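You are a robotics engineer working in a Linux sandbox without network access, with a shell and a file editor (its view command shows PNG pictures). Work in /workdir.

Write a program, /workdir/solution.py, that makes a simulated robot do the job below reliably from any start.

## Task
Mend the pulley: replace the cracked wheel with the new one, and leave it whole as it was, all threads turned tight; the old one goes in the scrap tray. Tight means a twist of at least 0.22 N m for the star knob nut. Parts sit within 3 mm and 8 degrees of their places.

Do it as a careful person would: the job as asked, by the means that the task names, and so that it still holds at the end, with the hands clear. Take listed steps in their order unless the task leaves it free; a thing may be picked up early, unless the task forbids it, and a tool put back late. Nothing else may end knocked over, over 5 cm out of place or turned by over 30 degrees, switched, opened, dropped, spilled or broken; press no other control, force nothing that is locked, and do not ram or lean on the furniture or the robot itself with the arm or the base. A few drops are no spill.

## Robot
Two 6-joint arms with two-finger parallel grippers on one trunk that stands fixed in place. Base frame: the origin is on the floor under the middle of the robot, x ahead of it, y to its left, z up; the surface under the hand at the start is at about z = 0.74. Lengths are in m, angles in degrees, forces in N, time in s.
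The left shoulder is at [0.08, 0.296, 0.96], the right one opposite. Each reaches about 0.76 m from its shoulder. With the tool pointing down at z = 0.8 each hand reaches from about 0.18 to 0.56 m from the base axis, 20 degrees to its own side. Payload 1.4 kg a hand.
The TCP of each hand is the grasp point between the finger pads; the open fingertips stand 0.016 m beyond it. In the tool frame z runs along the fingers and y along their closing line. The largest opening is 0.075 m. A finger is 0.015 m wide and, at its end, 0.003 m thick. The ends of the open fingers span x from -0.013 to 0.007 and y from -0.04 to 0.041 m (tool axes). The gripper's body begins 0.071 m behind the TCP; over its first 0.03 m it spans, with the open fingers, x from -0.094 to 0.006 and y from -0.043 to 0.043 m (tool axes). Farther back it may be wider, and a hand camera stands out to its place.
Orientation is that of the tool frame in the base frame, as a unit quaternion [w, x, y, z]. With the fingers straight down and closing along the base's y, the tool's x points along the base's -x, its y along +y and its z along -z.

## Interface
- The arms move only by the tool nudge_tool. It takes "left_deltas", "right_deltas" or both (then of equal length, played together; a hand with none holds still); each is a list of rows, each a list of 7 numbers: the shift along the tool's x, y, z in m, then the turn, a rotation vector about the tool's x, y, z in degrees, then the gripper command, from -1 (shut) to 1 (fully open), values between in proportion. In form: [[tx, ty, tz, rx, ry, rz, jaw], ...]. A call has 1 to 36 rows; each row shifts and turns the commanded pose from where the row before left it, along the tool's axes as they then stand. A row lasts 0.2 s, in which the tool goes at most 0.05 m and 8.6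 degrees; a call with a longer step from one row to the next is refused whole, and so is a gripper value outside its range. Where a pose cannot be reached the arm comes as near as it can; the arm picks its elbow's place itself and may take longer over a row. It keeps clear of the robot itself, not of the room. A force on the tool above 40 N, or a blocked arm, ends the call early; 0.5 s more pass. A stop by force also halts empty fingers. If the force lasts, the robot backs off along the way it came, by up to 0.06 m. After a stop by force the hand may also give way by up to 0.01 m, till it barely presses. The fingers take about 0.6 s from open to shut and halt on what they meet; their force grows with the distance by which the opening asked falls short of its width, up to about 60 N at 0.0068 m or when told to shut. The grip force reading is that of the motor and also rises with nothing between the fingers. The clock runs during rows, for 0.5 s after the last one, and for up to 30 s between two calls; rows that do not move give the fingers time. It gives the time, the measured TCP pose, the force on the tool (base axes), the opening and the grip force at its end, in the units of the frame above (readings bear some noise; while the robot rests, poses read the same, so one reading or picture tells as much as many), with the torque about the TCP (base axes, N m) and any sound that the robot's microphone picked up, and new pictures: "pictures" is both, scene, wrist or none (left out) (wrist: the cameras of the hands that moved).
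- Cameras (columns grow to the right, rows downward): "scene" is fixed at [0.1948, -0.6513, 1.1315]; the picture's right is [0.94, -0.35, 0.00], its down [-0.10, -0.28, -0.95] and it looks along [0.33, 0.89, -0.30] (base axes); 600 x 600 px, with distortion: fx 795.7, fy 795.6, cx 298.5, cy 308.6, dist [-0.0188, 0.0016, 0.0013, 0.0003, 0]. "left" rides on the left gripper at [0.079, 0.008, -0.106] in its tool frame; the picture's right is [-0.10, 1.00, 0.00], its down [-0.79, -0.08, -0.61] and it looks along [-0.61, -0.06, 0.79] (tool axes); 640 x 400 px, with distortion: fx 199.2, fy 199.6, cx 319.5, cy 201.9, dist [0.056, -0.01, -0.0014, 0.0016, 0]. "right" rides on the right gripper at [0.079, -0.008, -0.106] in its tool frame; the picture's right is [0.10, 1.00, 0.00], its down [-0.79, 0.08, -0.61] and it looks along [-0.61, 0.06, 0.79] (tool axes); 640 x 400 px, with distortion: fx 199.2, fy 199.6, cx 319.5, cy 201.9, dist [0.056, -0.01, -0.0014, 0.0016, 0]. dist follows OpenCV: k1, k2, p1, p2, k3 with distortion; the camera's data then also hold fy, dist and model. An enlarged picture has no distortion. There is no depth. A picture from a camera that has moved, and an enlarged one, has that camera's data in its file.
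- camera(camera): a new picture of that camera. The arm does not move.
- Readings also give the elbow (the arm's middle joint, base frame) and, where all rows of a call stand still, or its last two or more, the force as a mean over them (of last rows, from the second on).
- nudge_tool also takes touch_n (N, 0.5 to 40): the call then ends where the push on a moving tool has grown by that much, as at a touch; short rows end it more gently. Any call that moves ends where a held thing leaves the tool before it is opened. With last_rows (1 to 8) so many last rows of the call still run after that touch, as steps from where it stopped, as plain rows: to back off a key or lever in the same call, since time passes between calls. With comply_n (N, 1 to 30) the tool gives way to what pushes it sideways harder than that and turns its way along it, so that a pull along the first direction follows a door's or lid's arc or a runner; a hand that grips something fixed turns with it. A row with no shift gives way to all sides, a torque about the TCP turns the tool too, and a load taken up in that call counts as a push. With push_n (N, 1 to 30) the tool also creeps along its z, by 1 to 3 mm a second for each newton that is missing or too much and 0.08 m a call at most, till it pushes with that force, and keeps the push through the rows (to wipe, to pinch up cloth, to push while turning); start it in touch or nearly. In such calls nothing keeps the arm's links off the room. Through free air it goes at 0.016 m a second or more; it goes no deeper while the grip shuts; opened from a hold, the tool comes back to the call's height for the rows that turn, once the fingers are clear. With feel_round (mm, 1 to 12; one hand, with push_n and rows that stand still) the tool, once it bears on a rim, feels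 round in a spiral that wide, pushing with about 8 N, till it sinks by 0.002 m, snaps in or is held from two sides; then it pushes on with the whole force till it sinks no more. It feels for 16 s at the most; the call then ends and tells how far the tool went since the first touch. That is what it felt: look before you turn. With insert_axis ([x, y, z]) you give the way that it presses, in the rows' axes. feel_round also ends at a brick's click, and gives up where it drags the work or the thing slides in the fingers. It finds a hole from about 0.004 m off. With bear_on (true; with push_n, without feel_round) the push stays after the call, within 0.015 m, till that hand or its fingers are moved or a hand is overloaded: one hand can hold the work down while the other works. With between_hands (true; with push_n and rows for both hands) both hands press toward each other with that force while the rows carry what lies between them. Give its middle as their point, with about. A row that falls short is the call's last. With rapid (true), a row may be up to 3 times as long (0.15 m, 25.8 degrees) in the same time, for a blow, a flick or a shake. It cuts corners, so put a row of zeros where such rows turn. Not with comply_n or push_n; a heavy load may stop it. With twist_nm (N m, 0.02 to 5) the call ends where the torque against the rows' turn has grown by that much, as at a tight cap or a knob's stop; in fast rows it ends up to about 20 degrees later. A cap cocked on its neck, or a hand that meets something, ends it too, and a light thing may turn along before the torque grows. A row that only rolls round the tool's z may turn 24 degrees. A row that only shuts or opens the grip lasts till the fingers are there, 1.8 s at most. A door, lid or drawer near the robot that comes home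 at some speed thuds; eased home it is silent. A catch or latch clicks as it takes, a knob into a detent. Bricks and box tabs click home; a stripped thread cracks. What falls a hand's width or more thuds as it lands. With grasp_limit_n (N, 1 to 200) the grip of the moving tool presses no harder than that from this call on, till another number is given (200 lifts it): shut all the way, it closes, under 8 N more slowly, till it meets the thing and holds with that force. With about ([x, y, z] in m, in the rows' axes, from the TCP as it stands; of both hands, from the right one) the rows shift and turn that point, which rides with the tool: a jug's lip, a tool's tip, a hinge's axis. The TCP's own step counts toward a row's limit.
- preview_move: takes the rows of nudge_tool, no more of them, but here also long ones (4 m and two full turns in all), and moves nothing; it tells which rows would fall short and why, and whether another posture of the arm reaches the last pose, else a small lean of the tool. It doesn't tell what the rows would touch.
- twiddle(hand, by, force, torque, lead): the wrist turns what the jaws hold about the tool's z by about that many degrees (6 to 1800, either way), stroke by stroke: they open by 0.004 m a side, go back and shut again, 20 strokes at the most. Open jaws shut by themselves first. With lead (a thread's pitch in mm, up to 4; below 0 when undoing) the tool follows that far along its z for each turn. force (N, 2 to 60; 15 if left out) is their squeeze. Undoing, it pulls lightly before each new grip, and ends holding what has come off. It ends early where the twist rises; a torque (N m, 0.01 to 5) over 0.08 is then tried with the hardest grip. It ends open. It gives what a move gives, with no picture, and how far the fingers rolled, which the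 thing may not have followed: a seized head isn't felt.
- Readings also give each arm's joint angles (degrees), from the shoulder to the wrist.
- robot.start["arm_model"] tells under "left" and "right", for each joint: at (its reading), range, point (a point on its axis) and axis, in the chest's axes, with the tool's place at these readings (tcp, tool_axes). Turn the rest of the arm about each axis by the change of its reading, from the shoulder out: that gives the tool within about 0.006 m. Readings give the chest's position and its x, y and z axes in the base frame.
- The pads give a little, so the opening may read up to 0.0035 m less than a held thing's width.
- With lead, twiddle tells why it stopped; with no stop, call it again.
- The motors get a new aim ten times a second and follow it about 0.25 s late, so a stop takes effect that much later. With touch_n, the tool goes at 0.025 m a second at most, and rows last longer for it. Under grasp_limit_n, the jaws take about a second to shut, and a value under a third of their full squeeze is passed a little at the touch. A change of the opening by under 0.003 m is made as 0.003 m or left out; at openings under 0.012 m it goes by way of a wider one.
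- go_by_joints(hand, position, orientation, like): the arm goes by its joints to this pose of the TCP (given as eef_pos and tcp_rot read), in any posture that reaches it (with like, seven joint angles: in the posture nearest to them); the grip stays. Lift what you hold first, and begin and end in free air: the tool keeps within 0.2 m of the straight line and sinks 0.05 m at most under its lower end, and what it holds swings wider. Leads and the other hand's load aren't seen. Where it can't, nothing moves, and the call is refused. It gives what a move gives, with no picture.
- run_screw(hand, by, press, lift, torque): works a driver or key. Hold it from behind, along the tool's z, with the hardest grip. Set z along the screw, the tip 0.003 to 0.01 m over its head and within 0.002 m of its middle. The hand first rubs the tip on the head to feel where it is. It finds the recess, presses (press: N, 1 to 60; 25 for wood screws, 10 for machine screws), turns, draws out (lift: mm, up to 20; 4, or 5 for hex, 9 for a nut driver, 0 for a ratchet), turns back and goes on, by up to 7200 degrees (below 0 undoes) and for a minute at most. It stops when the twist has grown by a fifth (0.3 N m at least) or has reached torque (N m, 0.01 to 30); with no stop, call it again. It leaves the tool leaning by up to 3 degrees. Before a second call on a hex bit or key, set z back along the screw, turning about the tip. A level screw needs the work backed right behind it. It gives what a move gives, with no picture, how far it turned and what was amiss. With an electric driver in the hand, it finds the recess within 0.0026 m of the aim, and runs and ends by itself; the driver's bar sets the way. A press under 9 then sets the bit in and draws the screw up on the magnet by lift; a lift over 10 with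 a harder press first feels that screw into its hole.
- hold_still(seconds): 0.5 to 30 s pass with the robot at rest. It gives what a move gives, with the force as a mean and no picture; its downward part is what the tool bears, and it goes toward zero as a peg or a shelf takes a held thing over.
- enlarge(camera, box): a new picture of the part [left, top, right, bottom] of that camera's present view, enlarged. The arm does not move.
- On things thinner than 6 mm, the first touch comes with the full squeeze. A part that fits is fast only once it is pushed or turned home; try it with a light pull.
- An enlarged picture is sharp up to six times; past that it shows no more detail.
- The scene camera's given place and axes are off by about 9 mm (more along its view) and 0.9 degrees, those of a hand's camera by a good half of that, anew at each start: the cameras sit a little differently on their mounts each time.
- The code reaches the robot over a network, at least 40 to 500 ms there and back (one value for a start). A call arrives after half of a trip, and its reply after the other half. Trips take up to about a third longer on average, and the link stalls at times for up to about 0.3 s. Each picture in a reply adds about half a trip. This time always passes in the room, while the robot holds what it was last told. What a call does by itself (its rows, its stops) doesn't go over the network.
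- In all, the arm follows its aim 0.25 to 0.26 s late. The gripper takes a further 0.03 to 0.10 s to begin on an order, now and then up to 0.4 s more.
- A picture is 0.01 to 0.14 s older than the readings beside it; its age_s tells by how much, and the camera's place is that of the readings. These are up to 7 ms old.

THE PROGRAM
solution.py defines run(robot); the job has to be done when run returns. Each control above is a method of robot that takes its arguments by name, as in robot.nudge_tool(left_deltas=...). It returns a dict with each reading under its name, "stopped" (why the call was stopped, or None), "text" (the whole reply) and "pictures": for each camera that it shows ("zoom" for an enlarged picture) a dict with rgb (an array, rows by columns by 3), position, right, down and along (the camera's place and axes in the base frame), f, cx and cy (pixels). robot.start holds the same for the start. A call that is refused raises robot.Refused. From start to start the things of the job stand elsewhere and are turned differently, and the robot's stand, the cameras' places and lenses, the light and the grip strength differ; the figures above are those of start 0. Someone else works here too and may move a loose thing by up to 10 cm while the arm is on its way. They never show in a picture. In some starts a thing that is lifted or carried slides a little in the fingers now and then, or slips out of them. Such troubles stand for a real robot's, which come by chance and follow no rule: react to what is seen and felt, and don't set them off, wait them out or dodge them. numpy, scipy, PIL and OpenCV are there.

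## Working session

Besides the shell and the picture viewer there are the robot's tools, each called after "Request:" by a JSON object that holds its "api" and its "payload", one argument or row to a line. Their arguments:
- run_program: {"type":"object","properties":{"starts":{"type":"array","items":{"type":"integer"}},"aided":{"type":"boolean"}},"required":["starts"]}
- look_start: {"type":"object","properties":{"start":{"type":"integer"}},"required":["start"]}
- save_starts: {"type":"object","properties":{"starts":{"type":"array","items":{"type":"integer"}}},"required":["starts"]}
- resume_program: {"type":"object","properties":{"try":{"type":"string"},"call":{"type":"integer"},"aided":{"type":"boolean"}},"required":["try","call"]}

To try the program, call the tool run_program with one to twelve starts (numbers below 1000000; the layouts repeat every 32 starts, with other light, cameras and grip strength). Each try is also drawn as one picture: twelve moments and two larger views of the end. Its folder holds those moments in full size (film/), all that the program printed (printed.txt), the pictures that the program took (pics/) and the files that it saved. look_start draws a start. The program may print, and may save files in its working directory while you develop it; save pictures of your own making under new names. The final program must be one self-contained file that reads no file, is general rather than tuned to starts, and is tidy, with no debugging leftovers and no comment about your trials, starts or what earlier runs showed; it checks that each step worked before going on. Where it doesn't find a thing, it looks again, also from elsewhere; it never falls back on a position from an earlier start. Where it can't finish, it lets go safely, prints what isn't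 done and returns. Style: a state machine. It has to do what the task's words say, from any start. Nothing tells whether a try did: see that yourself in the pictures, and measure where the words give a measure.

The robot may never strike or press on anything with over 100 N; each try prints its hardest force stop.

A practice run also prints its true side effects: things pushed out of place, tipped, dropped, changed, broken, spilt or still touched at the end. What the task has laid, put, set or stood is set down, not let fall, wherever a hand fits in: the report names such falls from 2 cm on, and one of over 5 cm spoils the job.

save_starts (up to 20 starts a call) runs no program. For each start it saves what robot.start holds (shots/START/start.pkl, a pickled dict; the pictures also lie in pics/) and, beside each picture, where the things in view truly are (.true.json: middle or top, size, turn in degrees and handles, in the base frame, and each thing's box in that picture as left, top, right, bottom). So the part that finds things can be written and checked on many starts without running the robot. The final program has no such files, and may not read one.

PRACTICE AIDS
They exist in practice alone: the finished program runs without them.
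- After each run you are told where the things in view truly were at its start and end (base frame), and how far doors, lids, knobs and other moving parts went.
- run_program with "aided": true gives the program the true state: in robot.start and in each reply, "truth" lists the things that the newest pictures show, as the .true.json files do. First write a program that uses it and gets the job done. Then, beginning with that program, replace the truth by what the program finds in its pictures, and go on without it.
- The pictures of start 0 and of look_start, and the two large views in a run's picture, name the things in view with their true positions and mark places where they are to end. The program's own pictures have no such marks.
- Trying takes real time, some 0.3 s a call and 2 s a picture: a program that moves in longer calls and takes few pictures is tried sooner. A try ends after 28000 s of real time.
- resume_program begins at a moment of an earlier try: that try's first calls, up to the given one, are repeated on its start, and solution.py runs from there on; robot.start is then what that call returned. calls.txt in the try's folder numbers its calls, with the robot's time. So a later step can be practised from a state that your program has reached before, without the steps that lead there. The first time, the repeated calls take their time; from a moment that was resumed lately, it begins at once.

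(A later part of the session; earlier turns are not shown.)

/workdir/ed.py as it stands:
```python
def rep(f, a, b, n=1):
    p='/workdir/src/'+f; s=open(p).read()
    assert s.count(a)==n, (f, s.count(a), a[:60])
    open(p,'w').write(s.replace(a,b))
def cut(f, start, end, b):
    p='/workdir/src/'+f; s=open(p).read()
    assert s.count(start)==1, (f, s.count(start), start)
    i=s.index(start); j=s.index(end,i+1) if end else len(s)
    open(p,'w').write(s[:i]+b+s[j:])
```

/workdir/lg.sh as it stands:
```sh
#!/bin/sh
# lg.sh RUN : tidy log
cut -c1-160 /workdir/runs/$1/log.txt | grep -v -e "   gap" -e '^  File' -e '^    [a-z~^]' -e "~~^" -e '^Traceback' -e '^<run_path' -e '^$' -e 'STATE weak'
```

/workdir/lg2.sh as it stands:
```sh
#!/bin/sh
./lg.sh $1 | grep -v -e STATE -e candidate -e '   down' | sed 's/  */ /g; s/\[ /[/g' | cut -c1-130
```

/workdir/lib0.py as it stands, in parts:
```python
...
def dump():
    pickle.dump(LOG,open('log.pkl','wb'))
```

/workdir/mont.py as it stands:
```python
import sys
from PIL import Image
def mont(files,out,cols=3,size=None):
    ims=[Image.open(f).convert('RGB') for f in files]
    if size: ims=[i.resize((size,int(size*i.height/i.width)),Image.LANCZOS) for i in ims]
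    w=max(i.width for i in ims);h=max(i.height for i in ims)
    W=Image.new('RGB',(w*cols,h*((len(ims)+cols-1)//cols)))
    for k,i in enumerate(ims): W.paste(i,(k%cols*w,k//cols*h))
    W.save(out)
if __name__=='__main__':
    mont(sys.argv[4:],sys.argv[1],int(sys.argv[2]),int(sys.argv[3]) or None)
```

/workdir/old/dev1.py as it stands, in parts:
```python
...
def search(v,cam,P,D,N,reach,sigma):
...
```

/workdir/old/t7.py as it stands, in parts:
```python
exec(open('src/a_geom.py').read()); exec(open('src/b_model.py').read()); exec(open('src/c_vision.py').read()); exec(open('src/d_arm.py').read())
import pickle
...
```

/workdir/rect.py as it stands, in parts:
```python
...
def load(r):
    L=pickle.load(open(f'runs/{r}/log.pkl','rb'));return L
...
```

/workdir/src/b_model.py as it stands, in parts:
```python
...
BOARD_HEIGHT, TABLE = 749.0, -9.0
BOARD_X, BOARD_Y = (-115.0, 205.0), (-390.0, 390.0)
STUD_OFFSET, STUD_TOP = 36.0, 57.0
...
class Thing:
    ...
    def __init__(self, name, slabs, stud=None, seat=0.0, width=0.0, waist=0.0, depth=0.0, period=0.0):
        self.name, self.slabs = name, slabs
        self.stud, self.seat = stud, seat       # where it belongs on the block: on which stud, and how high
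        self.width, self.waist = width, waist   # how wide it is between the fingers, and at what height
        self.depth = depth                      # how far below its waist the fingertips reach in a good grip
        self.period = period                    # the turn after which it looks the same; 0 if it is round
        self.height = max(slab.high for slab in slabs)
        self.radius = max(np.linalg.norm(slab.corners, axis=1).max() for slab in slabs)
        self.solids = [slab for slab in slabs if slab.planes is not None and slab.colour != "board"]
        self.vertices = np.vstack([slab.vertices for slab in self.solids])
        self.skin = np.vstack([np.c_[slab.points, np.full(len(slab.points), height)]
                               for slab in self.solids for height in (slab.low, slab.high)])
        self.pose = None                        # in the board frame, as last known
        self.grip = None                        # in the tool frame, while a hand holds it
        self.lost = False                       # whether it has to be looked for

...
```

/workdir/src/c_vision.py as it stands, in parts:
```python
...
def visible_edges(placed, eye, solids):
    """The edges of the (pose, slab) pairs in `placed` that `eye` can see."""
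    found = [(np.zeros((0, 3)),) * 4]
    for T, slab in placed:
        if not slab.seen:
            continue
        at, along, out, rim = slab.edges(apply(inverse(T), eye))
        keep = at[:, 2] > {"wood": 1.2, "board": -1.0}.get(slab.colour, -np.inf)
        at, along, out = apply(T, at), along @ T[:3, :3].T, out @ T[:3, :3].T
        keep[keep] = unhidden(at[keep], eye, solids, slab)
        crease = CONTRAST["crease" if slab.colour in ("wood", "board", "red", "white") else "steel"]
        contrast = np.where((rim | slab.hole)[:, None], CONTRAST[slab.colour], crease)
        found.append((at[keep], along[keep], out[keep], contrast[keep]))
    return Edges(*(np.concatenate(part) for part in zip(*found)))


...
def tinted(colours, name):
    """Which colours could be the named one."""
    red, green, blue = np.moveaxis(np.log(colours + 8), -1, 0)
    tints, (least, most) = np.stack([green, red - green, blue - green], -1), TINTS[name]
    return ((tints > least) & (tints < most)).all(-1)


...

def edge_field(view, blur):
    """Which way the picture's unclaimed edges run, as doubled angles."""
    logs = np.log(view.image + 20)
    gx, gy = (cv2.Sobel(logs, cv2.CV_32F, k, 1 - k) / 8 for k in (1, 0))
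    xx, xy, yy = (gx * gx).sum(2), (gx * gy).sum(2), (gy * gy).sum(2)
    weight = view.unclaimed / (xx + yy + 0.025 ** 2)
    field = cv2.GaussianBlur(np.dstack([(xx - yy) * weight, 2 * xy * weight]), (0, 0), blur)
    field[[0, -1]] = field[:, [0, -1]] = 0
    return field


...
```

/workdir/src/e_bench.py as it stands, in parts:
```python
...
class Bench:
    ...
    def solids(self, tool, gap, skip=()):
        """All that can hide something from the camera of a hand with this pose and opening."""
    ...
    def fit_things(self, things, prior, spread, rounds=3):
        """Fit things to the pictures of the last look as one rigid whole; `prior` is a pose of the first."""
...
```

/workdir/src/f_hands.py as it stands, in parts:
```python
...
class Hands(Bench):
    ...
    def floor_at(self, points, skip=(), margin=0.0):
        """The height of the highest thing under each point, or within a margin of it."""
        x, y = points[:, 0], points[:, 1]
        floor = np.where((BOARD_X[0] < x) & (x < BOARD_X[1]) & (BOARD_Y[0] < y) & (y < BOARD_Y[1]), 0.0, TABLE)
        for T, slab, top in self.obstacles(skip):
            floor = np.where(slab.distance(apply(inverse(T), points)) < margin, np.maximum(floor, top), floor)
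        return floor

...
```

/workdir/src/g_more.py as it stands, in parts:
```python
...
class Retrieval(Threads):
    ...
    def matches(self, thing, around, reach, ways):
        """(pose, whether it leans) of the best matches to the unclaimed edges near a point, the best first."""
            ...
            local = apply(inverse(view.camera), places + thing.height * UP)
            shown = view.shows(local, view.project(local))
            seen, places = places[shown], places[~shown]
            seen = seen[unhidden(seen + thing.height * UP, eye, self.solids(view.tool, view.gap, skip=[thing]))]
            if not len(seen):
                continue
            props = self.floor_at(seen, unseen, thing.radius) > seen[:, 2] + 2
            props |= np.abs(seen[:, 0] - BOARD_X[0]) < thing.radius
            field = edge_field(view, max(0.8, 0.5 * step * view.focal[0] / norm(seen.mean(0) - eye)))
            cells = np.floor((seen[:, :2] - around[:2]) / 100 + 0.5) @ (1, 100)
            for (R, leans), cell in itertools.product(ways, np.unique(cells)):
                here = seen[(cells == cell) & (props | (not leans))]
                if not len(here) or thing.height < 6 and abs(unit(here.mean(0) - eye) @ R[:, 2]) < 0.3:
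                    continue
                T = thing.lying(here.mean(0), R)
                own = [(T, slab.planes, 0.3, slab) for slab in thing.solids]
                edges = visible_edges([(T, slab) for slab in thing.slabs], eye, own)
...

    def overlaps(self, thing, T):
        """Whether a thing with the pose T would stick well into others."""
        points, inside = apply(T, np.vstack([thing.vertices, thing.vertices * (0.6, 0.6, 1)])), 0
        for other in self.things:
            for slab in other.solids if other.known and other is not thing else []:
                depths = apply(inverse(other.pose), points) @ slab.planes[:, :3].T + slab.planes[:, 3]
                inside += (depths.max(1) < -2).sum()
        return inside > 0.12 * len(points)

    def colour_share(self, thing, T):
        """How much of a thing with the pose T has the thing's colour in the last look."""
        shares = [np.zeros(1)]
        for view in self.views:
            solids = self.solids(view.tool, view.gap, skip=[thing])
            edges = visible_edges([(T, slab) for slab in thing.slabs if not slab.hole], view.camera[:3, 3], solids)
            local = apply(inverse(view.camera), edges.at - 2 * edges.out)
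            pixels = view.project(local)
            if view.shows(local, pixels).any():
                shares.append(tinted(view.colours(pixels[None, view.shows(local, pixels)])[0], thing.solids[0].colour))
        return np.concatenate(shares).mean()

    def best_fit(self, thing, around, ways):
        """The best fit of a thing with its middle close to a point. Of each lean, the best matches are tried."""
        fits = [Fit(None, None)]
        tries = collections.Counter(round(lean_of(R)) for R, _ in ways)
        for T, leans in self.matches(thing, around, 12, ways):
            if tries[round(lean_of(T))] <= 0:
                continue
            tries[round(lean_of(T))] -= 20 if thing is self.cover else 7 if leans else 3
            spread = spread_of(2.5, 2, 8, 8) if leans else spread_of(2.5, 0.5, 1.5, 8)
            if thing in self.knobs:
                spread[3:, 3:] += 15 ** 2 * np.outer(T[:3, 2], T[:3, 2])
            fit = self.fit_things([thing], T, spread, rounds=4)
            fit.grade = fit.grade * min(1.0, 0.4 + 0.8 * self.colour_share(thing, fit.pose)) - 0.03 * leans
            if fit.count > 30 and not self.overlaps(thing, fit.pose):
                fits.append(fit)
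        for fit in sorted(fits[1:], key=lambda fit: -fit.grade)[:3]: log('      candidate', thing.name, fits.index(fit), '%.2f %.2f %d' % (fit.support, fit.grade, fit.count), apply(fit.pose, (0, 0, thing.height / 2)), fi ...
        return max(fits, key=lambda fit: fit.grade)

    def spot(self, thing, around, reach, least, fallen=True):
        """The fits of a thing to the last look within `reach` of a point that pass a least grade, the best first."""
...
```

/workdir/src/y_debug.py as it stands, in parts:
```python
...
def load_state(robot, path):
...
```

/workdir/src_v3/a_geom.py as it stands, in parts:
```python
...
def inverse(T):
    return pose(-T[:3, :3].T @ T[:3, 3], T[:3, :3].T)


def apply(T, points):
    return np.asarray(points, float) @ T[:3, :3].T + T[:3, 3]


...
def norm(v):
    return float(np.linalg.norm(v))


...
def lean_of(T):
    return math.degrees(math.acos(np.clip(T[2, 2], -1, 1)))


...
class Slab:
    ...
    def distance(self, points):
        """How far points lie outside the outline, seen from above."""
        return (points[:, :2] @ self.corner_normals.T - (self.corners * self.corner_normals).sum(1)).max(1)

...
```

```bash
cd /workdir && ./lg2.sh 031_start13 | grep -A400 "DROP cover" | head -64; ls runs/031_start13/o*
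```

```text
 DROP cover row 10 of 17
!!TROUBLE REBUILD the cover slipped out of the fingers
== RECOVER
 on stud? 0.18 508 [0.73 -1.17 42.48] TRUE [43. 75. 7.] t10
 found cover 0.82 [42.75 74.87 6.08] [0.15 0.08 0.98] TRUE [43. 75. 7.] t10
 sight cover 0.80 274 [42.37 74.46 3.67] lean 9.8 TRUE [43. 75. 7.] t10
 sight knob 1 1.00 45 [-70.36 100.69 0. ] lean 0.0 TRUE [-70. 100. -0.5] t0
 sight knob 2 0.79 84 [-81.9 40.66 -0. ] lean 0.0 TRUE [-82. 41. -0.5] t0
 sight washer 1 0.77 97 [-75.56 160.28 -0.01] lean 0.0 TRUE [-76. 160. 0.] t0
 sight washer 2 0.78 98 [-75.29 210.27 -0. ] lean 0.0 TRUE [-76. 210. 0.] t0
lay out cover lean 10 -> 0 [0. 220. 10.]
pick cover left merit 1.2 heading -58 tilt 4
 sight cover 0.88 240 [42.16 74.58 3.64] lean 10.2 TRUE [43. 75. 7.] t10
 sight washer 1 0.81 70 [-75.71 160.43 -0.01] lean 0.0 TRUE [-76. 160. 0.] t0
 sight knob 1 0.48 127 [-70.71 100.39 0. ] lean 0.0 TRUE [-70. 100. -0.5] t0
 sight knob 1 0.54 254 [-70.43 100.33 0. ] lean 0.1 TRUE [-70. 100. -0.5] t0
 sight knob 2 0.78 256 [-81.71 40.67 -0.01] lean 0.1 TRUE [-82. 41. -0.5] t0
 sight cover 0.89 424 [42.12 74.73 3.69] lean 10.6 TRUE [43. 75. 7.] t10
 at [-0.29 0.21 -0.01 0.12 0.02 -0.01] F [-9.3 0.4 2.6]
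 gripped 0.86 [1.1 0.01 0.45 -0.57 -1.32 -0.63]
 DROP cover row 0 of 12
!!TROUBLE RECOVER the cover slipped out of the fingers
== RECOVER
 found cover 0.75 [44.54 74.12 6.03] [0.14 0.08 0.99] TRUE [45. 74. 7.] t10
 sight cover 0.78 281 [44.3 73.74 3.62] lean 9.5 TRUE [45. 74. 7.] t10
 sight knob 2 0.79 78 [-81.9 40.69 -0. ] lean 0.0 TRUE [-82. 41. -0.5] t0
 sight washer 1 0.79 98 [-75.53 160.24 -0. ] lean 0.0 TRUE [-76. 160. 0.] t0
 sight washer 2 0.86 97 [-75.38 210.2 -0. ] lean 0.0 TRUE [-76. 210. 0.] t0
 sight knob 1 0.97 120 [-70.17 100.43 -0.01] lean 0.0 TRUE [-70. 100. -0.5] t0
shove cover [-5.19 95.39 21.12] [26.98 86.77 17.45] heading -57
 pushed [-0.22 -0.88 0.23] [2. -0.6 1.8] TRUE [45. 74. 7.] t10
 pushed [-1.13 0.4 -1.1 ] [-1.6 0.9 0.8] TRUE [45. 74. 7.] t10
 pushed [-5.92 1.41 -1.62] [-2.3 0.6 3.7] TRUE [46. 74. 6.] t10
 found cover 0.79 [46.31 74.55 6.02] [0.14 0.07 0.99] TRUE [46. 75. 3.6] t9
lay out cover lean 9 -> 0 [0. 220. 10.]
pick cover left merit 1.0 heading -61 tilt 4
!!TROUBLE RECOVER the left hand was stopped on its way
== RECOVER
 sight cover 0.78 290 [45.98 74.2 3.61] lean 9.2 TRUE [46. 75. 3.6] t9
 sight knob 2 0.76 67 [-81.92 40.64 -0. ] lean 0.0 TRUE [-82. 41. -0.5] t0
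 sight washer 1 0.77 98 [-75.41 160.32 -0.01] lean 0.0 TRUE [-76. 160. 0.] t0
 sight washer 2 0.79 97 [-75.48 210.19 -0. ] lean 0.0 TRUE [-76. 210. 0.] t0
 sight knob 1 0.94 120 [-70.2 100.53 -0.01] lean 0.0 TRUE [-70. 100. -0.5] t0
shove cover [-0.69 78.56 24.35] [24.59 78.56 24.35] heading -13
 pushed [-0.54 -0.38 -0.53] [0.5 -0.2 0.2] TRUE [46. 75. 3.6] t9
 pushed [-2.01 -0.87 -0.95] [-2.4 -0.8 1.3] TRUE [47. 75. 3.6] t9
 pushed [5.64 3.05 0.04] [-0.6 -1.1 -0.2] TRUE [52. 77. -0.4] t0
 found cover 0.87 [51.44 77.4 2.4 ] [0. 0. 1.] TRUE [52. 77. -0.4] t0
lay out cover lean 0 -> 0 [0. 220. 10.]
pick cover left merit 9.0 heading -62 tilt 12
 sight cover 0.97 240 [51.43 77.66 -0.03] lean 0.2 TRUE [52. 77. -0.4] t0
 sight knob 1 0.42 138 [-70.73 100.38 0.01] lean 0.0 TRUE [-70. 100. -0.5] t0
 sight knob 1 0.47 278 [-70.43 100.21 0.03] lean 0.1 TRUE [-70. 100. -0.5] t0
!!TROUBLE RECOVER the knob 1 is not where it should be
== RECOVER
 found knob 1 0.93 [-70.16 100.4 10.5 ] [0. 0. 1.] TRUE [-70. 100. -0.5] t0
 sight cover 0.86 293 [51.58 77.23 -0.03] lean 0.1 TRUE [52. 77. -0.4] t0
 sight washer 1 0.77 97 [-75.56 160.31 -0.01] lean 0.0 TRUE [-76. 160. 0.] t0
 sight washer 2 0.84 97 [-75.53 210.33 -0. ] lean 0.0 TRUE [-76. 210. 0.] t0
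 sight knob 1 0.93 120 [-70.26 100.53 -0.01] lean 0.0 TRUE [-70. 100. -0.5] t0
 sight knob 2 0.91 119 [-81.78 40.98 -0.01] lean 0.0 TRUE [-82. 41. -0.5] t0
lay out cover lean 0 -> 0 [0. 220. 10.]
pick cover left merit 9.0 heading -62 tilt 12
 sight cover 0.97 240 [51.37 77.59 -0.02] lean 0.1 TRUE [52. 77. -0.4] t0
runs/031_start13/o007_trouble.png
runs/031_start13/o010_trouble.png
runs/031_start13/o013_trouble.png
runs/031_start13/o016_trouble.png
runs/031_start13/o019_trouble.png
runs/031_start13/o022_trouble.png
runs/031_start13/o023_exc.png
```

```bash
cd /workdir && ./lg2.sh 031_start17 | grep -A2000 "== REBUILD" | grep -v -e "^ sight" -e "^ at " -e "^ gripped" -e "^ load" -e "^ stroke" -e twist -e pushed | head -120
```

```text
== REBUILD
pick new wheel left merit 9.6 heading -42 tilt 30
 landed [1.13 -1.13 -1.31] aside (0, 0)
 seated [0.46 -0.04 0.06 -0.02 0.17 -0. ]
pick spacer 1 left merit 10.0 heading 2 tilt 14
 landed [0.15 -0.45 -0.45] aside (0, 0)
 seated [0.21 0.31 -0.71 -0.56 -0.68 -0. ]
pick cover left merit 9.0 heading -90 tilt 18
 DROP cover row 14 of 17
!!TROUBLE REBUILD the cover slipped out of the fingers
== RECOVER
 on stud? 0.17 498 [0.17 -0.75 42.26] TRUE [-60. 49. 4.6] t7
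 found cover 0.76 [-59.77 49.4 6.43] [-0.11 -0.02 0.99] TRUE [-60. 49. 4.6] t7
 hidden washer 1 0 TRUE [-54. 72. 2.] t180
 found knob 1 0.73 [-133.16 53.82 -5.46] [-0.01 -0.03 1. ] TRUE [-133. 53. 1.] t180
 found knob 2 0.45 [-173.81 65.93 4.32] [0.14 -0.64 0.75] TRUE [-172. 66. 5.] t42
lay out knob 2 lean 41 -> 0 [-158.85 110. -9. ]
pick knob 2 left merit 8.3 heading -57 tilt 14
!!TROUBLE RECOVER the knob 2 is not where it should be
== RECOVER
 found knob 2 0.47 [-173.16 67.75 6.14] [-0.59 0.56 0.58] TRUE [-172. 66. 5.] t42
 hidden washer 1 0 TRUE [-54. 72. 2.] t180
 found knob 2 0.46 [-171.49 65.41 1.91] [-0.51 0.63 0.59] TRUE [-172. 66. 5.] t42
lay out knob 2 lean 54 -> 0 [-158.85 110. -9. ]
pick knob 2 left merit 9.7 heading -49 tilt 34
!!TROUBLE RECOVER the knob 2 is not where it should be
== RECOVER
 found knob 2 0.55 [-171.6 66.88 4.87] [0.19 -0.64 0.75] TRUE [-172. 66. 5.] t42
 hidden washer 1 0 TRUE [-54. 72. 2.] t180
lay out knob 2 lean 41 -> 0 [-158.85 110. -9. ]
pick knob 2 left merit 8.3 heading -55 tilt -10
 found knob 2 0.89 [-156.91 110.95 1.5 ] [0. 0. 1.] TRUE [-157. 111. -9.5] t0
lay out cover lean 7 -> 0 [0. 220. 10.]
pick cover left merit 6.0 heading -93 tilt 19
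 found cover 0.75 [-1.46 220.38 12.25] [0. -0.01 1. ] TRUE [-1. 220. 9.6] t0
== REBUILD
pick cover left merit 9.0 heading -90 tilt 18
 landed [0.44 -0.72 -0.26] aside (0, 0)
 seated [0.04 -0.18 -0.3 -0.15 -0.32 -0.07]
pick washer 1 left merit 10.0 heading -22 tilt 14
 landed [0.07 -0.27 0.18] aside (0, 0)
 seated [0.22 -0.07 -0.6 -0.41 -0.8 0. ]
pick washer 2 left merit 9.9 heading -6 tilt 18
 landed [-0.14 0.41 0.3 ] aside (0, 0)
 seated [-0.04 0.24 -1.89 -0.93 -1.13 0. ]
== KNOBS_ON
pick knob 1 left merit 10.0 heading -29 tilt 14
 landed [-0.11 0.92 -3.26] aside (0, 0)
 pull -3.1 [-3.3 0.9 -3.8]
pick knob 2 left merit 9.9 heading -22 tilt 18
 DROP knob 2 row 1 of 17
!!TROUBLE KNOBS_ON the knob 2 slipped out of the fingers
== RECOVER
 found knob 2 0.76 [-140.09 98.23 1.5 ] [0. 0. 1.] TRUE [-140. 98. -9.5] t0
== KNOBS_ON
pick knob 2 left merit 9.8 heading -23 tilt 18
 landed [-0.21 -0.14 0.65] aside (0, 0)
 pull 1.0 [-3.2 1.7 -4.3]
== INSPECT
== KNOBS_ON
== INSPECT
== KNOBS_ON
== INSPECT
== KNOBS_ON
== INSPECT
== KNOBS_ON
== INSPECT
== KNOBS_ON
== INSPECT
== KNOBS_ON
== INSPECT
== KNOBS_ON
== INSPECT
== KNOBS_ON
== INSPECT
== KNOBS_ON
== INSPECT
== KNOBS_ON
== INSPECT
== KNOBS_ON
== INSPECT
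== KNOBS_ON
== INSPECT
== KNOBS_ON
== INSPECT
== KNOBS_ON
== INSPECT
== KNOBS_ON
== INSPECT
== KNOBS_ON
== INSPECT
== KNOBS_ON
== INSPECT
== KNOBS_ON
== INSPECT
== KNOBS_ON
== INSPECT
== KNOBS_ON
== INSPECT
== KNOBS_ON
== INSPECT
== KNOBS_ON
== INSPECT
== KNOBS_ON
== INSPECT
== KNOBS_ON
== INSPECT
== KNOBS_ON
== INSPECT
== KNOBS_ON
== INSPECT
== KNOBS_ON
== INSPECT
== KNOBS_ON
== INSPECT
== KNOBS_ON
== INSPECT
== KNOBS_ON
== INSPECT
== KNOBS_ON
```

```bash
cd /workdir && grep -h -B1 "is not where it should be" runs/02[69]_*/log.txt runs/031_*/log.txt | grep sight | sed 's/  */ /g' | cut -c1-110; grep -B12 "found knob 1 0.73" runs/031_start17/log.txt | cut -c1-120; python3 mont.py /tmp/m.png 1 1280 runs/031_start13/o022_trouble.png runs/031_start4/o026_trouble.png
```

```text
 sight knob 1 0.07 246 [-71.87 101.74 -0.01] lean 0.0 TRUE [-82. 40. -0.5] t0
 sight washer 1 0.24 176 [ 4.51 32.53 48.41] lean 0.4 TRUE [56. 18. 2.] t180
 sight washer 1 0.00 0 [55.39 18.38 0. ] lean 0.0 TRUE [56. 18. 2.] t180
 sight washer 1 0.00 0 [55.44 18.77 0. ] lean 0.0 TRUE [56. 18. 2.] t180
 sight new wheel 0.10 584 [ -26.92 -185.9 -0. ] lean 0.0 TRUE [ 39. -159. 0.] t0
 sight knob 2 0.47 308 [-79.85 -91.4 -0.01] lean 0.1 TRUE [-82. 40. -0.5] t0
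 sight knob 2 0.42 270 [ 3.43 -205.81 6.82] lean 41.7 TRUE [-70. 100. -0.5] t0
 sight knob 2 0.31 256 [ 5.3 -203.66 7.04] lean 41.0 TRUE [-70. 100. -0.5] t0
 sight knob 1 0.28 238 [ 5.24 34.45 50.61] lean 0.2 TRUE [ 0. 36. 50.5] t0
 sight knob 1 0.35 238 [ 0.23 32.91 50.78] lean 0.1 TRUE [ 0. 36. 50.5] t0
 sight knob 1 0.36 238 [ 0.53 35.81 51.22] lean 0.2 TRUE [ 0. 36. 50.5] t0
 sight knob 2 0.34 144 [-182.28 77.81 -1.59] lean 45.8 TRUE [-190. 86. 5.] t42
 sight knob 1 0.30 248 [ 4.54 34.94 54.76] lean 0.0 TRUE [ 5. 36. 62.5] t9
 sight knob 1 0.47 278 [-70.43 100.21 0.03] lean 0.1 TRUE [-70. 100. -0.5] t0
 sight knob 1 0.50 278 [-70.45 100.29 0.02] lean 0.1 TRUE [-70. 100. -0.5] t0
 sight knob 1 0.49 276 [-70.42 100.26 0.03] lean 0.1 TRUE [-70. 100. -0.5] t0
 sight cracked wheel 0.10 588 [-168.38 39.44 -9. ] lean 0.0 TRUE [-166. 100. -9.] t0
 sight knob 2 0.45 286 [-173.4 73.07 -3.69] lean 41.6 TRUE [-172. 66. 5.] t42
 sight knob 2 0.38 144 [-165.35 58.18 -4.31] lean 52.8 TRUE [-172. 66. 5.] t42
 sight knob 1 0.49 238 [-3.31 38.08 49.4 ] lean 0.3 TRUE [ 1. 37. 61.] t180
 sight knob 2 0.26 260 [ -2.37 -35.97 54.66] lean 0.1 TRUE [ -7. -51. 63.] t62
 sight cover 0.46 471 [64.81 71.72 0.08] lean 0.2 TRUE [63. 73. 3.6] t6
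 sight cover 0.46 454 [64.97 71.63 0.1 ] lean 0.3 TRUE [63. 73. 3.6] t6
 sight cover 0.49 462 [64.91 71.64 0.1 ] lean 0.3 TRUE [63. 73. 3.6] t6
 sight spacer 1 0.35 80 [ -29.89 -249.34 12.85] lean 74.9 TRUE [-321. 182. 1.] t90
 sight spacer 1 0.31 138 [ -46.57 -324.19 11.37] lean 58.9 TRUE -
      candidate knob 1 2 0.66 0.58 240 [-134.38   57.07    1.25] [ 0.01 -0.02  1.  ]
      candidate knob 1 3 0.66 0.58 240 [-134.4    57.12    1.28] [ 0.01 -0.02  1.  ]
      candidate knob 1 9 0.56 0.51 280 [-170.27   61.05    7.  ] [-0.32  0.95 -0.01]
      candidate knob 1 4 0.54 0.49 238 [-170.99   65.96    5.72] [-0.51  0.51  0.7 ]
      candidate knob 1 1 0.50 0.46 238 [-172.61   67.99    1.13] [-0.   -0.02  1.  ]
      candidate knob 1 17 0.45 0.35 334 [-154.37   79.33    7.07] [ 0.63  0.78 -0.01]
      candidate knob 1 11 0.35 0.19 348 [-149.29   85.67    7.09] [-0.63 -0.78  0.  ]
      candidate knob 1 2 0.15 0.09 258 [-135.65   92.71    5.56] [-0.14  0.69  0.71]
STATE spot12.pkl call 570 t 1147 cpu 125
      candidate knob 1 7 0.73 0.62 492 [-133.25   54.39   -4.63] [-0.01 -0.04  1.  ]
      candidate knob 1 1 0.67 0.62 810 [-133.24   53.29    2.06] [ 0.01  0.03 -1.  ]
      candidate knob 1 2 0.59 0.53 492 [-134.22   56.77    0.86] [0.02 0.01 1.  ]
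   found knob 1 0.73 [-133.16   53.82   -5.46] [-0.01 -0.03  1.  ] TRUE [-133.   53.    1.] t180
```

View /tmp/m.png

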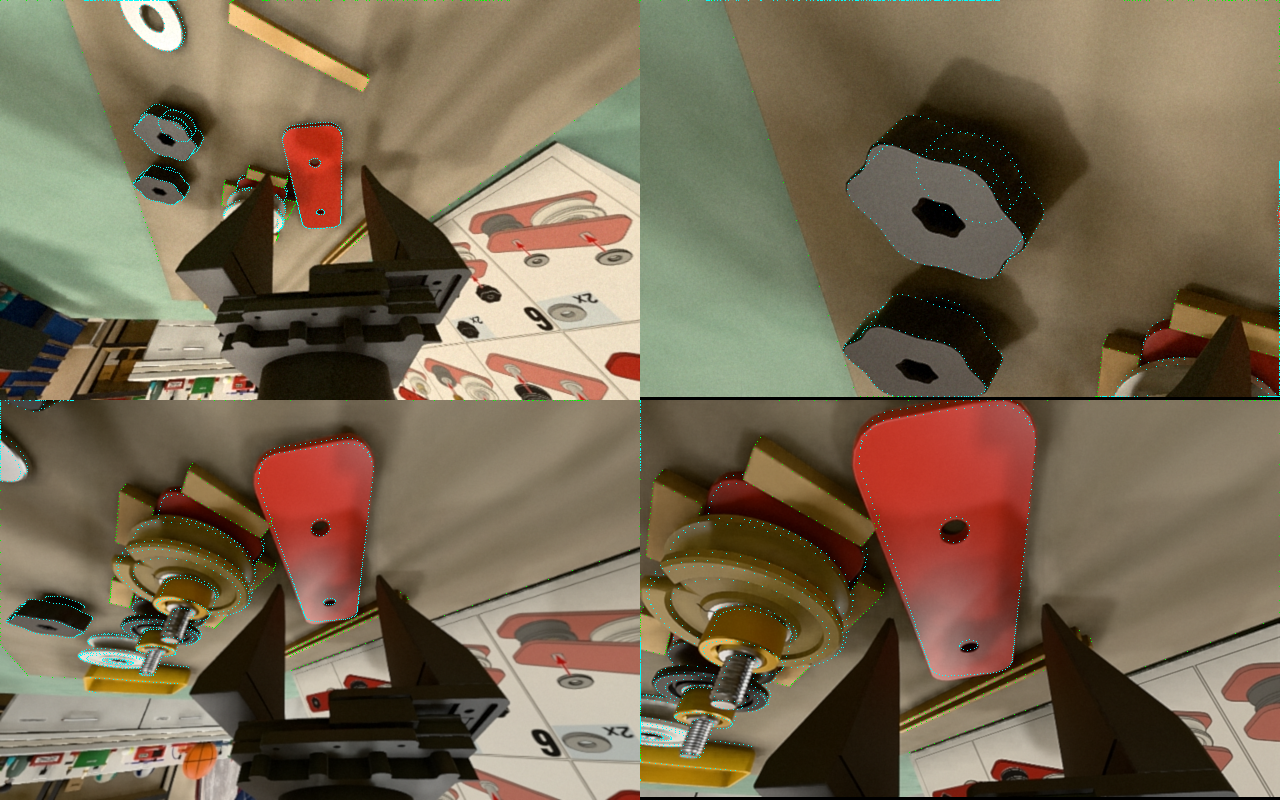

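```bash
cd /workdir && cat ex.py; python3 ex.py 031 | cut -c1-110 | sort -k3,3 | head -120; grep -h -B3 "stopped on its way" runs/031_*/log.txt | grep -v -e raise -e '^ *[~^]' -e 'File' -e 'self\.' | cut -c1-150
```

```text
import glob,pickle,re,sys
for d in sorted(glob.glob('/workdir/runs/%s_*'%sys.argv[1])):
    L=open(d+'/log.txt').read().splitlines()
    for i,l in enumerate(L):
        m=re.match(r'STATE (spot\d+)\.pkl',l)
        if m:
            a=pickle.load(open(d+'/'+m.group(1)+'.args','rb'))
            if a[2]==0:
                nxt=[x for x in L[i+1:i+5] if 'found' in x]
                c=re.search(r'(\d\.\d\d) (\d\.\d\d) (\d+) \[(.*?)\]',L[i+1])
                if not c: print(d.split('_')[-1],a[0],'none'); continue
                print(d.split('_')[-1],a[0],c.group(1),c.group(2),c.group(3),[round(float(v)) for v in c.group(4).split()],re.sub(' +',' ',nxt[0].split('TRUE')[1]) if nxt else 'REJ')
start7 cover 0.50 0.45 1028 [-47, 7, 15]  [-47. 7. 16.] t37
start14 cover 0.54 0.49 978 [-41, 66, 15]  [-41. 66. 17.] t38
start17 cover 0.54 0.50 1148 [0, 33, 59]  [ 0. 33. 57.6] t0
start14 cover 0.68 0.64 1162 [-8, 143, 11]  [ -8. 143. 9.6] t2
start25 cover 0.68 0.60 1150 [-3, 118, 22]  [ -3. 118. 19.6] t9
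start17 cover 0.69 0.64 1160 [9, 221, 12]  [ 9. 221. 9.6] t0
start25 cover 0.69 0.65 1156 [0, 220, 12]  [ 0. 220. 9.6] t0
start14 cover 0.71 0.65 1158 [1, 221, 12]  [ 1. 221. 9.6] t0
start14 cover 0.71 0.66 1156 [-4, 222, 12]  [ -4. 222. 9.6] t0
start15 cover 0.71 0.69 1164 [39, 140, 10]  [ 39. 140. 10.] t10
start7 cover 0.71 0.65 1156 [-1, 221, 12]  [ -1. 221. 9.6] t0
start8 cover 0.71 0.72 988 [42, 68, 7]  [43. 68. 7.] t11
start15 cover 0.72 0.66 1158 [0, 220, 12]  [ 0. 220. 9.6] t0
start22 cover 0.72 0.65 1162 [6, 221, 12]  [ 6. 221. 9.6] t0
start25 cover 0.72 0.70 1160 [-3, 198, 12]  [ -3. 199. 9.6] t0
start7 cover 0.72 0.66 1164 [11, 197, 12]  [ 12. 197. 9.6] t0
start15 cover 0.73 0.74 1158 [-2, 158, 10]  [ -2. 158. 7.6] t7
start15 cover 0.74 0.68 1158 [32, 215, 12]  [ 32. 214. 9.6] t0
start22 cover 0.74 0.72 1160 [39, 184, 12]  [ 39. 184. 10.6] t6
start7 cover 0.74 0.74 1132 [-4, 171, 11]  [ -4. 171. 9.6] t8
start8 cover 0.74 0.70 1186 [29, 142, 11]  [ 30. 142. 8.6] t2
start13 cover 0.75 0.73 1060 [44, 74, 6]  [45. 74. 7.] t10
start17 cover 0.75 0.68 1158 [-1, 220, 12]  [ -1. 220. 9.6] t0
start25 cover 0.75 0.69 1164 [-3, 159, 10]  [ -3. 159. 8.6] t7
start5 cover 0.75 0.69 1156 [2, 218, 12]  [ 2. 218. 9.6] t0
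start7 cover 0.75 0.75 1160 [30, 180, 12]  [ 30. 180. 10.6] t0
start8 cover 0.75 0.71 1118 [39, 92, 6]  [39. 92. 7.] t11
start8 cover 0.75 0.72 1090 [43, 68, 7]  [43. 68. 7.] t11
start8 cover 0.75 0.72 1118 [45, 68, 7]  [45. 68. 7.] t11
start17 cover 0.76 0.73 831 [-60, 49, 6]  [-60. 49. 4.6] t7
start5 cover 0.76 0.69 1162 [32, 220, 12]  [ 32. 220. 9.6] t0
start7 cover 0.76 0.70 1164 [-60, 7, 2]  [-60. 7. -0.4] t0
start4 cover 0.77 0.75 1168 [64, 73, 5]  [63. 73. 3.6] t6
start8 cover 0.78 0.75 1134 [50, 68, 6]  [50. 68. 7.] t10
start13 cover 0.79 0.75 1068 [46, 75, 6]  [46. 75. 3.6] t9
start4 cover 0.79 0.76 1164 [64, 73, 5]  [63. 73. 3.6] t6
start4 cover 0.80 0.77 1164 [64, 73, 5]  [63. 73. 3.6] t6
start14 cover 0.81 0.75 1168 [42, 190, 11]  [ 42. 191. 12.] t24
start13 cover 0.82 0.76 1022 [42, 75, 7]  [43. 75. 7.] t10
start14 cover 0.82 0.80 1120 [65, 187, 2]  [ 65. 187. -0.4] t0
start8 cover 0.84 0.83 1164 [58, 92, 2]  [58. 92. -0.4] t0
start5 cover 0.85 0.78 1166 [44, 169, 11]  [ 44. 170. 11.] t19
start13 cover 0.87 0.83 1126 [52, 77, 2]  [52. 77. -0.4] t0
start14 cover 0.88 0.82 1156 [-58, 66, 2]  [-58. 66. -0.4] t0
start7 cover 0.89 0.84 1160 [-70, 7, 2]  [-69. 7. -0.4] t0
start4 cover 0.94 0.83 1051 [42, 50, 16]  [42. 50. 18.] t42
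start5 cover 0.96 0.89 1162 [80, 181, 2]  [ 81. 181. -0.4] t0
start1 knob 1 0.37 0.22 302 [41, 13, 17] REJ
start1 knob 1 0.67 0.57 532 [5, 35, 73]  [ 5. 36. 62.5] t9
start1 spacer 1 0.31 0.17 196 [29, -340, 14] REJ
start1 spacer 1 0.43 0.27 316 [123, 76, 12] REJ
start1 spacer 1 0.49 0.29 198 [63, -314, 15] REJ
start1 spacer 1 0.55 0.28 264 [10, -226, 13] REJ
start1 spacer 1 0.86 0.66 394 [-44, -13, 6]  [-44. -13. 6.] t180
start13 knob 1 0.93 0.84 476 [-70, 100, 10]  [-70. 100. -0.5] t0
start13 knob 1 0.93 0.85 476 [-70, 100, 10]  [-70. 100. -0.5] t0
start14 spacer 1 0.92 0.69 380 [-43, -2, 6]  [-43. -2. 6.] t180
start17 knob 1 0.29 0.13 580 [-3, -225, 43] REJ
start17 knob 1 0.33 0.18 514 [-33, -233, 20] REJ
start17 knob 1 0.36 0.30 502 [-2, 42, 65] REJ
start17 knob 1 0.41 0.30 536 [-6, 34, 61] REJ
start17 knob 1 0.73 0.62 492 [-133, 54, -5]  [-133. 53. 1.] t180
start17 washer 1 0.83 0.60 258 [-54, 73, 2]  [-54. 72. 2.] t180
start4 knob 1 0.55 0.44 476 [-20, 52, 57]  [-20. 52. 46.5] t0
start4 washer 1 0.72 0.49 380 [-1, 37, 55]  [-1. 38. 56.] t34
start4 washer 1 0.76 0.54 390 [-75, 39, 1]  [-75. 39. 0.] t0
start5 washer 1 0.86 0.62 270 [-38, 110, 1]  [-37. 110. 0.] t0
start7 knob 1 0.74 0.71 650 [-70, 76, 17]  [-70. 75. 18.] t90
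start7 knob 1 0.76 0.70 796 [-65, 68, 10]  [-65. 68. 10.] t180
start7 knob 1 0.90 0.80 496 [-81, 71, 10]  [-81. 71. -0.5] t0
start7 spacer 1 0.93 0.69 354 [-49, 65, 5]  [-49. 65. 6.] t180
start8 spacer 1 0.36 0.26 314 [-29, -235, 36] REJ
start8 spacer 1 0.39 0.27 314 [-2, -236, 36] REJ
start8 spacer 1 0.47 0.14 312 [-127, -247, 1] REJ
start8 spacer 1 0.49 0.33 188 [-23, -343, 14] REJ
start8 spacer 1 0.58 0.34 182 [-30, -241, 15]  [ 1. -36. 29.] t0
start17 knob 2 0.45 0.43 583 [-174, 67, 6]  [-172. 66. 5.] t42
start17 knob 2 0.46 0.43 504 [-173, 67, 5]  [-172. 66. 5.] t42
start17 knob 2 0.47 0.42 502 [-173, 67, 5]  [-172. 66. 5.] t42
start17 knob 2 0.55 0.53 556 [-172, 67, 5]  [-172. 66. 5.] t42
start17 knob 2 0.76 0.69 492 [-140, 98, 1]  [-140. 98. -9.5] t0
start17 knob 2 0.89 0.80 494 [-157, 111, 2]  [-157. 111. -9.5] t0
start4 knob 2 0.65 0.52 512 [-7, -51, 63]  [ -7. -51. 63.] t62
start4 knob 2 0.88 0.79 512 [-61, -89, 11]  [-61. -89. -0.5] t0
start7 knob 2 0.79 0.69 496 [-25, 157, 10]  [-25. 157. -0.5] t0
start1 cracked wheel 0.75 0.59 1152 [-135, -63, 5]  [-136. -63. 6.] t11
start1 cracked wheel 0.77 0.60 1180 [-171, -61, 2]  [-171. -61. -9.] t0
start15 cracked wheel 0.80 0.61 1174 [-165, 100, 1]  [-166. 100. -9.] t0
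start21 cracked wheel 0.61 0.45 1190 [-58, 13, 22]  [-58. 13. 22.] t29
start21 cracked wheel 0.78 0.62 1178 [-168, 20, 1]  [-168. 19. -9.] t0
start8 cracked wheel 0.72 0.52 1156 [-131, 33, 7]  [-131. 32. 7.] t12
   found cover 0.79 [46.31 74.55  6.02] [0.14 0.07 0.99] TRUE [46.  75.   3.6] t9
lay out cover lean 9 -> 0 [  0. 220.  10.]
pick cover left merit 1.0 heading -61 tilt 4
!!TROUBLE RECOVER the left hand was stopped on its way
--
<run_path>.Trouble: the left hand was stopped on its way
--
   found cover 0.78 [49.85 67.78  5.92] [0.15 0.06 0.99] TRUE [50. 68.  7.] t10
lay out cover lean 9 -> 0 [  0. 220.  10.]
pick cover left merit 0.7 heading 112 tilt -4
!!TROUBLE RECOVER the left hand was stopped on its way
--
<run_path>.Trouble: the left hand was stopped on its way
```

```bash
cd /workdir && nproc && cp -r src src_v4 && cat > t40.py <<'EOF'
import os; os.environ['OMP_NUM_THREADS']=os.environ['OPENBLAS_NUM_THREADS']='1'
exec(open('/workdir/off.py').read())
import re,multiprocessing as mp
cv2.setNumThreads(1)
log=lambda *a:None
def cases(pat):
    out=[]
    for d in sorted(glob.glob('/workdir/runs/%s_*'%pat)):
        L=open(d+'/log.txt').read().splitlines()
        for i,l in enumerate(L):
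            m=re.match(r'STATE (spot\d+)\.pkl',l)
            if not m: continue
            a=pickle.load(open(d+'/'+m.group(1)+'.args','rb'))
            if not a[3]: continue
            for x in L[i:]:
                if x.startswith('==') or x.startswith('pick'): break
                if x.startswith('   found '+a[0]) and 'TRUE [' in x:
                    v=[float(t) for t in re.findall(r'-?\d+\.?\d*',x.split(a[0])[1])]
                    if norm(np.array(v[1:3])-v[7:9])<6: out.append((d+'/'+m.group(1),a,np.array(v[7:9]),v[10]))
                    break
    return out
def one(c):
    p,a,t,tilt=c
    b=load_state(None,p+'.pkl');th=[x for x in b.things if x.name==a[0]][0]
    t0=time.process_time();fs=b.spot(th,a[1],a[2],0.1);dt=time.process_time()-t0
    good=[(k,f) for k,f in enumerate(fs) if norm(apply(f.pose,(0,0,th.height/2))[:2]-t)<(10 if a[2] else 4)]
    bad=max([f.grade for f in fs if all(f is not g for _,g in good)]+[0])
    return p[14:],a[0],a[2],tilt,(round(good[0][1].grade,2),round(lean_of(good[0][1].pose))) if good else (0,0),round(bad,2),round(dt)
if __name__=='__main__':
    cs=[c for c in cases('031')+cases('029') if np.abs(np.array(c[1][1][:2])-c[2]).max()<=max(c[1][2],20)]
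    hard=[c for c in cs if c[1][0]!='cover' or c[3]>15]
    if len(sys.argv)>2: hard=[c for c in hard if re.search(sys.argv[2],c[0]+c[1][0])]
    print(len(cs),len(hard))
    with mp.Pool(os.cpu_count()) as P: r=P.map(one,hard,1)
    pickle.dump(r,open('/tmp/%s.pkl'%sys.argv[1],'wb'))
    for wide in (True,False):
        x=[q for q in r if bool(q[2])==wide]
        print('wide' if wide else 'examine',len(x),'hit',sum(q[4][0]>(0.28 if wide else .37) for q in x),'mean grade %.3f'%np.mean([q[4][0] for q in x]),'false>.28',sum(q[5]>.28 for q in x),'cpu',sum(q[6] for q in x))
EOF
time python3 t40.py base
```

```text
2
235 143
wide 76 hit 67 mean grade 0.559 false>.28 6 cpu 652
examine 67 hit 67 mean grade 0.615 false>.28 0 cpu 285
real	7m57.865s
user	15m44.376s
sys	0m1.827s
```

```bash
cd /workdir && cat > /tmp/e.py <<'EOF'
exec(open('/workdir/ed.py').read())
rep('c_vision.py','''        at, along, out = apply(T, at), along @ T[:3, :3].T, out @ T[:3, :3].T
''','''        if slab.colour == "black":      # a black top may glint brighter than what lies behind it
            rim = rim & (at[:, 2] < slab.high - 1.2)
        at, along, out = apply(T, at), along @ T[:3, :3].T, out @ T[:3, :3].T
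''')
rep('c_vision.py','''def edge_field(view, blur):
    """Which way the picture's unclaimed edges run, as doubled angles."""''','''def edge_field(view, blur, colour):
    """Which way the picture's unclaimed edges run, as doubled angles. Those beside the named colour count more."""''')
rep('c_vision.py','''    weight = view.unclaimed / (xx + yy + 0.025 ** 2)
''','''    beside = cv2.dilate(tinted(view.image, colour).astype(np.float32), np.ones((7, 7)))
    weight = view.unclaimed * (0.4 + 0.6 * beside) / (xx + yy + 0.025 ** 2)
''')
rep('g_more.py','''            field = edge_field(view, max(0.8, 0.5 * step * view.focal[0] / norm(seen.mean(0) - eye)))''',
'''            field = edge_field(view, max(0.8, 0.5 * step * view.focal[0] / norm(seen.mean(0) - eye)), thing.colour)''')
rep('g_more.py','''[0], thing.solids[0].colour))''','''[0], thing.colour))''')
rep('b_model.py','''        self.vertices = np.vstack([slab.vertices for slab in self.solids])
''','''        self.colour = self.solids[0].colour
        self.vertices = np.vstack([slab.vertices for slab in self.solids])
''')
cut('g_more.py','    def overlaps(','    def colour_share(','''    def can_lie(self, thing, T):
        """Whether a thing with the pose T neither floats nor sticks well into the board or other things."""
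        skin = apply(T, thing.skin)
        unseen = [other for other in self.things if other is thing or not other.known]
        if min(skin[:, 2] - self.floor_at(skin, unseen, 3.0)) > 5 or max(self.floor_at(skin, self.things, -3.0) - skin[:, 2]) > 5:
            return False
        points, inside = apply(T, np.vstack([thing.vertices, thing.vertices * (0.6, 0.6, 1)])), 0
        for other in self.things:
            for slab in [] if other in unseen else other.solids:
                depths = apply(inverse(other.pose), points) @ slab.planes[:, :3].T + slab.planes[:, 3]
                inside += (depths.max(1) < -2).sum()
        return inside < 0.12 * len(points)

''')
rep('g_more.py','''fit.count > 30 and not self.overlaps(thing, fit.pose)''','''fit.count > 30 and self.can_lie(thing, fit.pose)''')
rep('f_hands.py','''        x, y = points[:, 0], points[:, 1]
        floor = np.where((BOARD_X[0] < x) & (x < BOARD_X[1]) & (BOARD_Y[0] < y) & (y < BOARD_Y[1]), 0.0, TABLE)
''','''        floor = np.where(self.board.slabs[0].distance(points) < margin, 0.0, TABLE)
''')
rep('b_model.py','''BOARD_X, BOARD_Y = (-115.0, 205.0), (-390.0, 390.0)''','''BOARD_X = (-115.0, 205.0)''')
rep('g_more.py','''        for T, leans in self.matches(thing, around, 12, ways):''','''        for T, leans in self.matches(thing, around, max(12, thing.radius / 4), ways):''')
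rep('g_more.py','''            fit = self.fit_things([thing], T, spread, rounds=4)
            fit.grade =''','''            fit = self.fit_things([thing], T, spread, rounds=4)
            if leans and fit.grade > 0.28:
                fit = max(fit, self.fit_things([thing], fit.pose, spread, rounds=4), key=lambda fit: fit.grade)
            fit.grade =''')
EOF
python3 /tmp/e.py; grep -n BOARD_Y src/*.py; (time timeout 570 python3 t40.py v1) 2>&1 | head -5
```

```text
235 143
wide 76 hit 72 mean grade 0.581 false>.28 8 cpu 695
examine 67 hit 65 mean grade 0.586 false>.28 1 cpu 328

real	8m39.029s
```

```bash
cd /workdir && cat > cmp.py <<'EOF'
import pickle,sys
a,b=[{x[0]:x for x in pickle.load(open('/tmp/%s.pkl'%n,'rb'))} for n in sys.argv[1:3]]
for k,y in b.items():
    x=a[k]
    if abs(x[4][0]-y[4][0])>0.06 or y[4][0]<0.38 or y[5]>0.28 or min(abs(y[4][1]-y[3]),abs(180-y[4][1]-y[3]) if 'knob' not in y[1] else 99)>12: print(k,x[1],x[2],x[3],'|',*x[4],x[5],'|',*y[4],y[5])
EOF
python3 cmp.py base v1
```

```text
031_start1/spot21 knob 1 130 9.0 | 0.55 7 0.59 | 0.5 42 0.22
031_start1/spot23 knob 1 0 9.0 | 0.57 9 0 | 0 0 0.4
031_start13/spot11 knob 1 130 0.0 | 0.86 0 0 | 0.79 0 0
031_start13/spot12 knob 1 0 0.0 | 0.85 0 0 | 0.77 0 0
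031_start13/spot13 knob 1 130 0.0 | 0.86 1 0 | 0.79 1 0
031_start13/spot14 knob 1 0 0.0 | 0.84 1 0 | 0.77 1 0
031_start14/spot11 cover 130 38.0 | 0.51 12 0 | 0.52 14 0
031_start14/spot12 cover 0 38.0 | 0.49 38 0 | 0.48 14 0
031_start17/spot11 knob 1 130 180.0 | 0.63 179 0.51 | 0.58 179 0.52
031_start17/spot13 knob 2 130 42.0 | 0.62 2 0.16 | 0.57 2 0.34
031_start17/spot14 knob 2 0 42.0 | 0.43 43 0 | 0.33 42 0
031_start17/spot15 knob 2 130 42.0 | 0.56 2 0.19 | 0.53 2 0.18
031_start17/spot17 knob 2 130 42.0 | 0.56 3 0.16 | 0.52 3 0.36
031_start17/spot19 knob 2 130 42.0 | 0.53 3 0.18 | 0.49 3 0.16
031_start17/spot20 knob 2 0 42.0 | 0.53 44 0 | 0.61 42 0
031_start17/spot21 knob 2 130 0.0 | 0.84 1 0 | 0.77 1 0
031_start17/spot22 knob 2 0 0.0 | 0.8 1 0 | 0.73 1 0
031_start4/spot7 knob 2 130 0.0 | 0.84 1 0 | 0.77 1 0
031_start4/spot8 knob 2 0 0.0 | 0.79 1 0 | 0.73 1 0
031_start4/spot9 washer 1 130 34.0 | 0.42 22 0.17 | 0.44 14 0.17
031_start4/spot13 cover 130 42.0 | 0 0 0.21 | 0 0 0.25
031_start4/spot14 cover 130 42.0 | 0 0 0.16 | 0.75 42 0
031_start4/spot15 cover 130 42.0 | 0 0 0.22 | 0 0 0.19
031_start4/spot18 cover 130 42.0 | 0 0 0.41 | 0.47 31 0.27
031_start7/spot5 knob 1 130 90.0 | 0.77 90 0.26 | 0.71 90 0.27
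031_start7/spot7 knob 1 130 0.0 | 0.83 1 0 | 0.76 1 0
031_start7/spot8 knob 1 0 0.0 | 0.8 1 0 | 0.73 1 0
031_start7/spot9 cover 130 37.0 | 0.53 30 0 | 0.52 17 0.16
031_start7/spot11 knob 2 130 0.0 | 0.67 0 0 | 0.62 43 0
031_start8/spot40 knob 2 130 42.0 | 0.68 24 0 | 0.59 43 0.36
029_start1/spot3 cover 130 40.0 | 0 0 0.12 | 0.54 18 0
029_start1/spot4 cover 130 40.0 | 0.44 34 0 | 0.45 19 0.26
029_start1/spot11 knob 1 0 90.0 | 0.62 90 0 | 0.46 91 0
029_start1/spot12 knob 1 130 0.0 | 0.77 1 0 | 0.7 2 0
029_start1/spot13 knob 1 0 0.0 | 0.78 1 0 | 0.71 1 0
029_start16/spot5 knob 2 130 0.0 | 0.64 27 0 | 0.58 1 0.36
029_start16/spot7 spacer 1 130 0.0 | 0.53 1 0.33 | 0.53 1 0.32
029_start19/spot3 washer 1 130 0.0 | 0 0 0.17 | 0 0 0.17
029_start19/spot7 new wheel 130 0.0 | 0.65 0 0.31 | 0.65 0 0.3
029_start25/spot5 washer 1 130 180.0 | 0 0 0.62 | 0 0 0.62
029_start25/spot11 knob 2 130 0.0 | 0.92 1 0 | 0.82 1 0
029_start25/spot12 knob 2 0 0.0 | 0.84 1 0 | 0.75 1 0
029_start5/spot7 cover 130 37.0 | 0.47 35 0.1 | 0.5 19 0
029_start5/spot9 knob 2 130 42.0 | 0.75 44 0 | 0.66 44 0
029_start5/spot10 knob 2 0 42.0 | 0.43 46 0 | 0.66 42 0
029_start5/spot12 knob 2 0 42.0 | 0.7 43 0 | 0.39 85 0
029_start5/spot13 knob 2 130 0.0 | 0.84 1 0 | 0.77 0 0
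029_start5/spot14 knob 2 0 0.0 | 0.76 1 0 | 0.69 1 0
029_start5/spot15 cover 130 37.0 | 0 0 0.12 | 0.68 36 0
029_start5/spot17 cover 130 37.0 | 0.57 17 0.12 | 0.57 17 0.27
029_start5/spot19 cover 130 37.0 | 0 0 0.12 | 0.69 36 0
029_start5/spot20 cover 130 37.0 | 0.56 17 0.12 | 0.57 18 0.2
029_start6/spot7 knob 2 130 0.0 | 0.57 25 0.19 | 0.49 42 0.18
```

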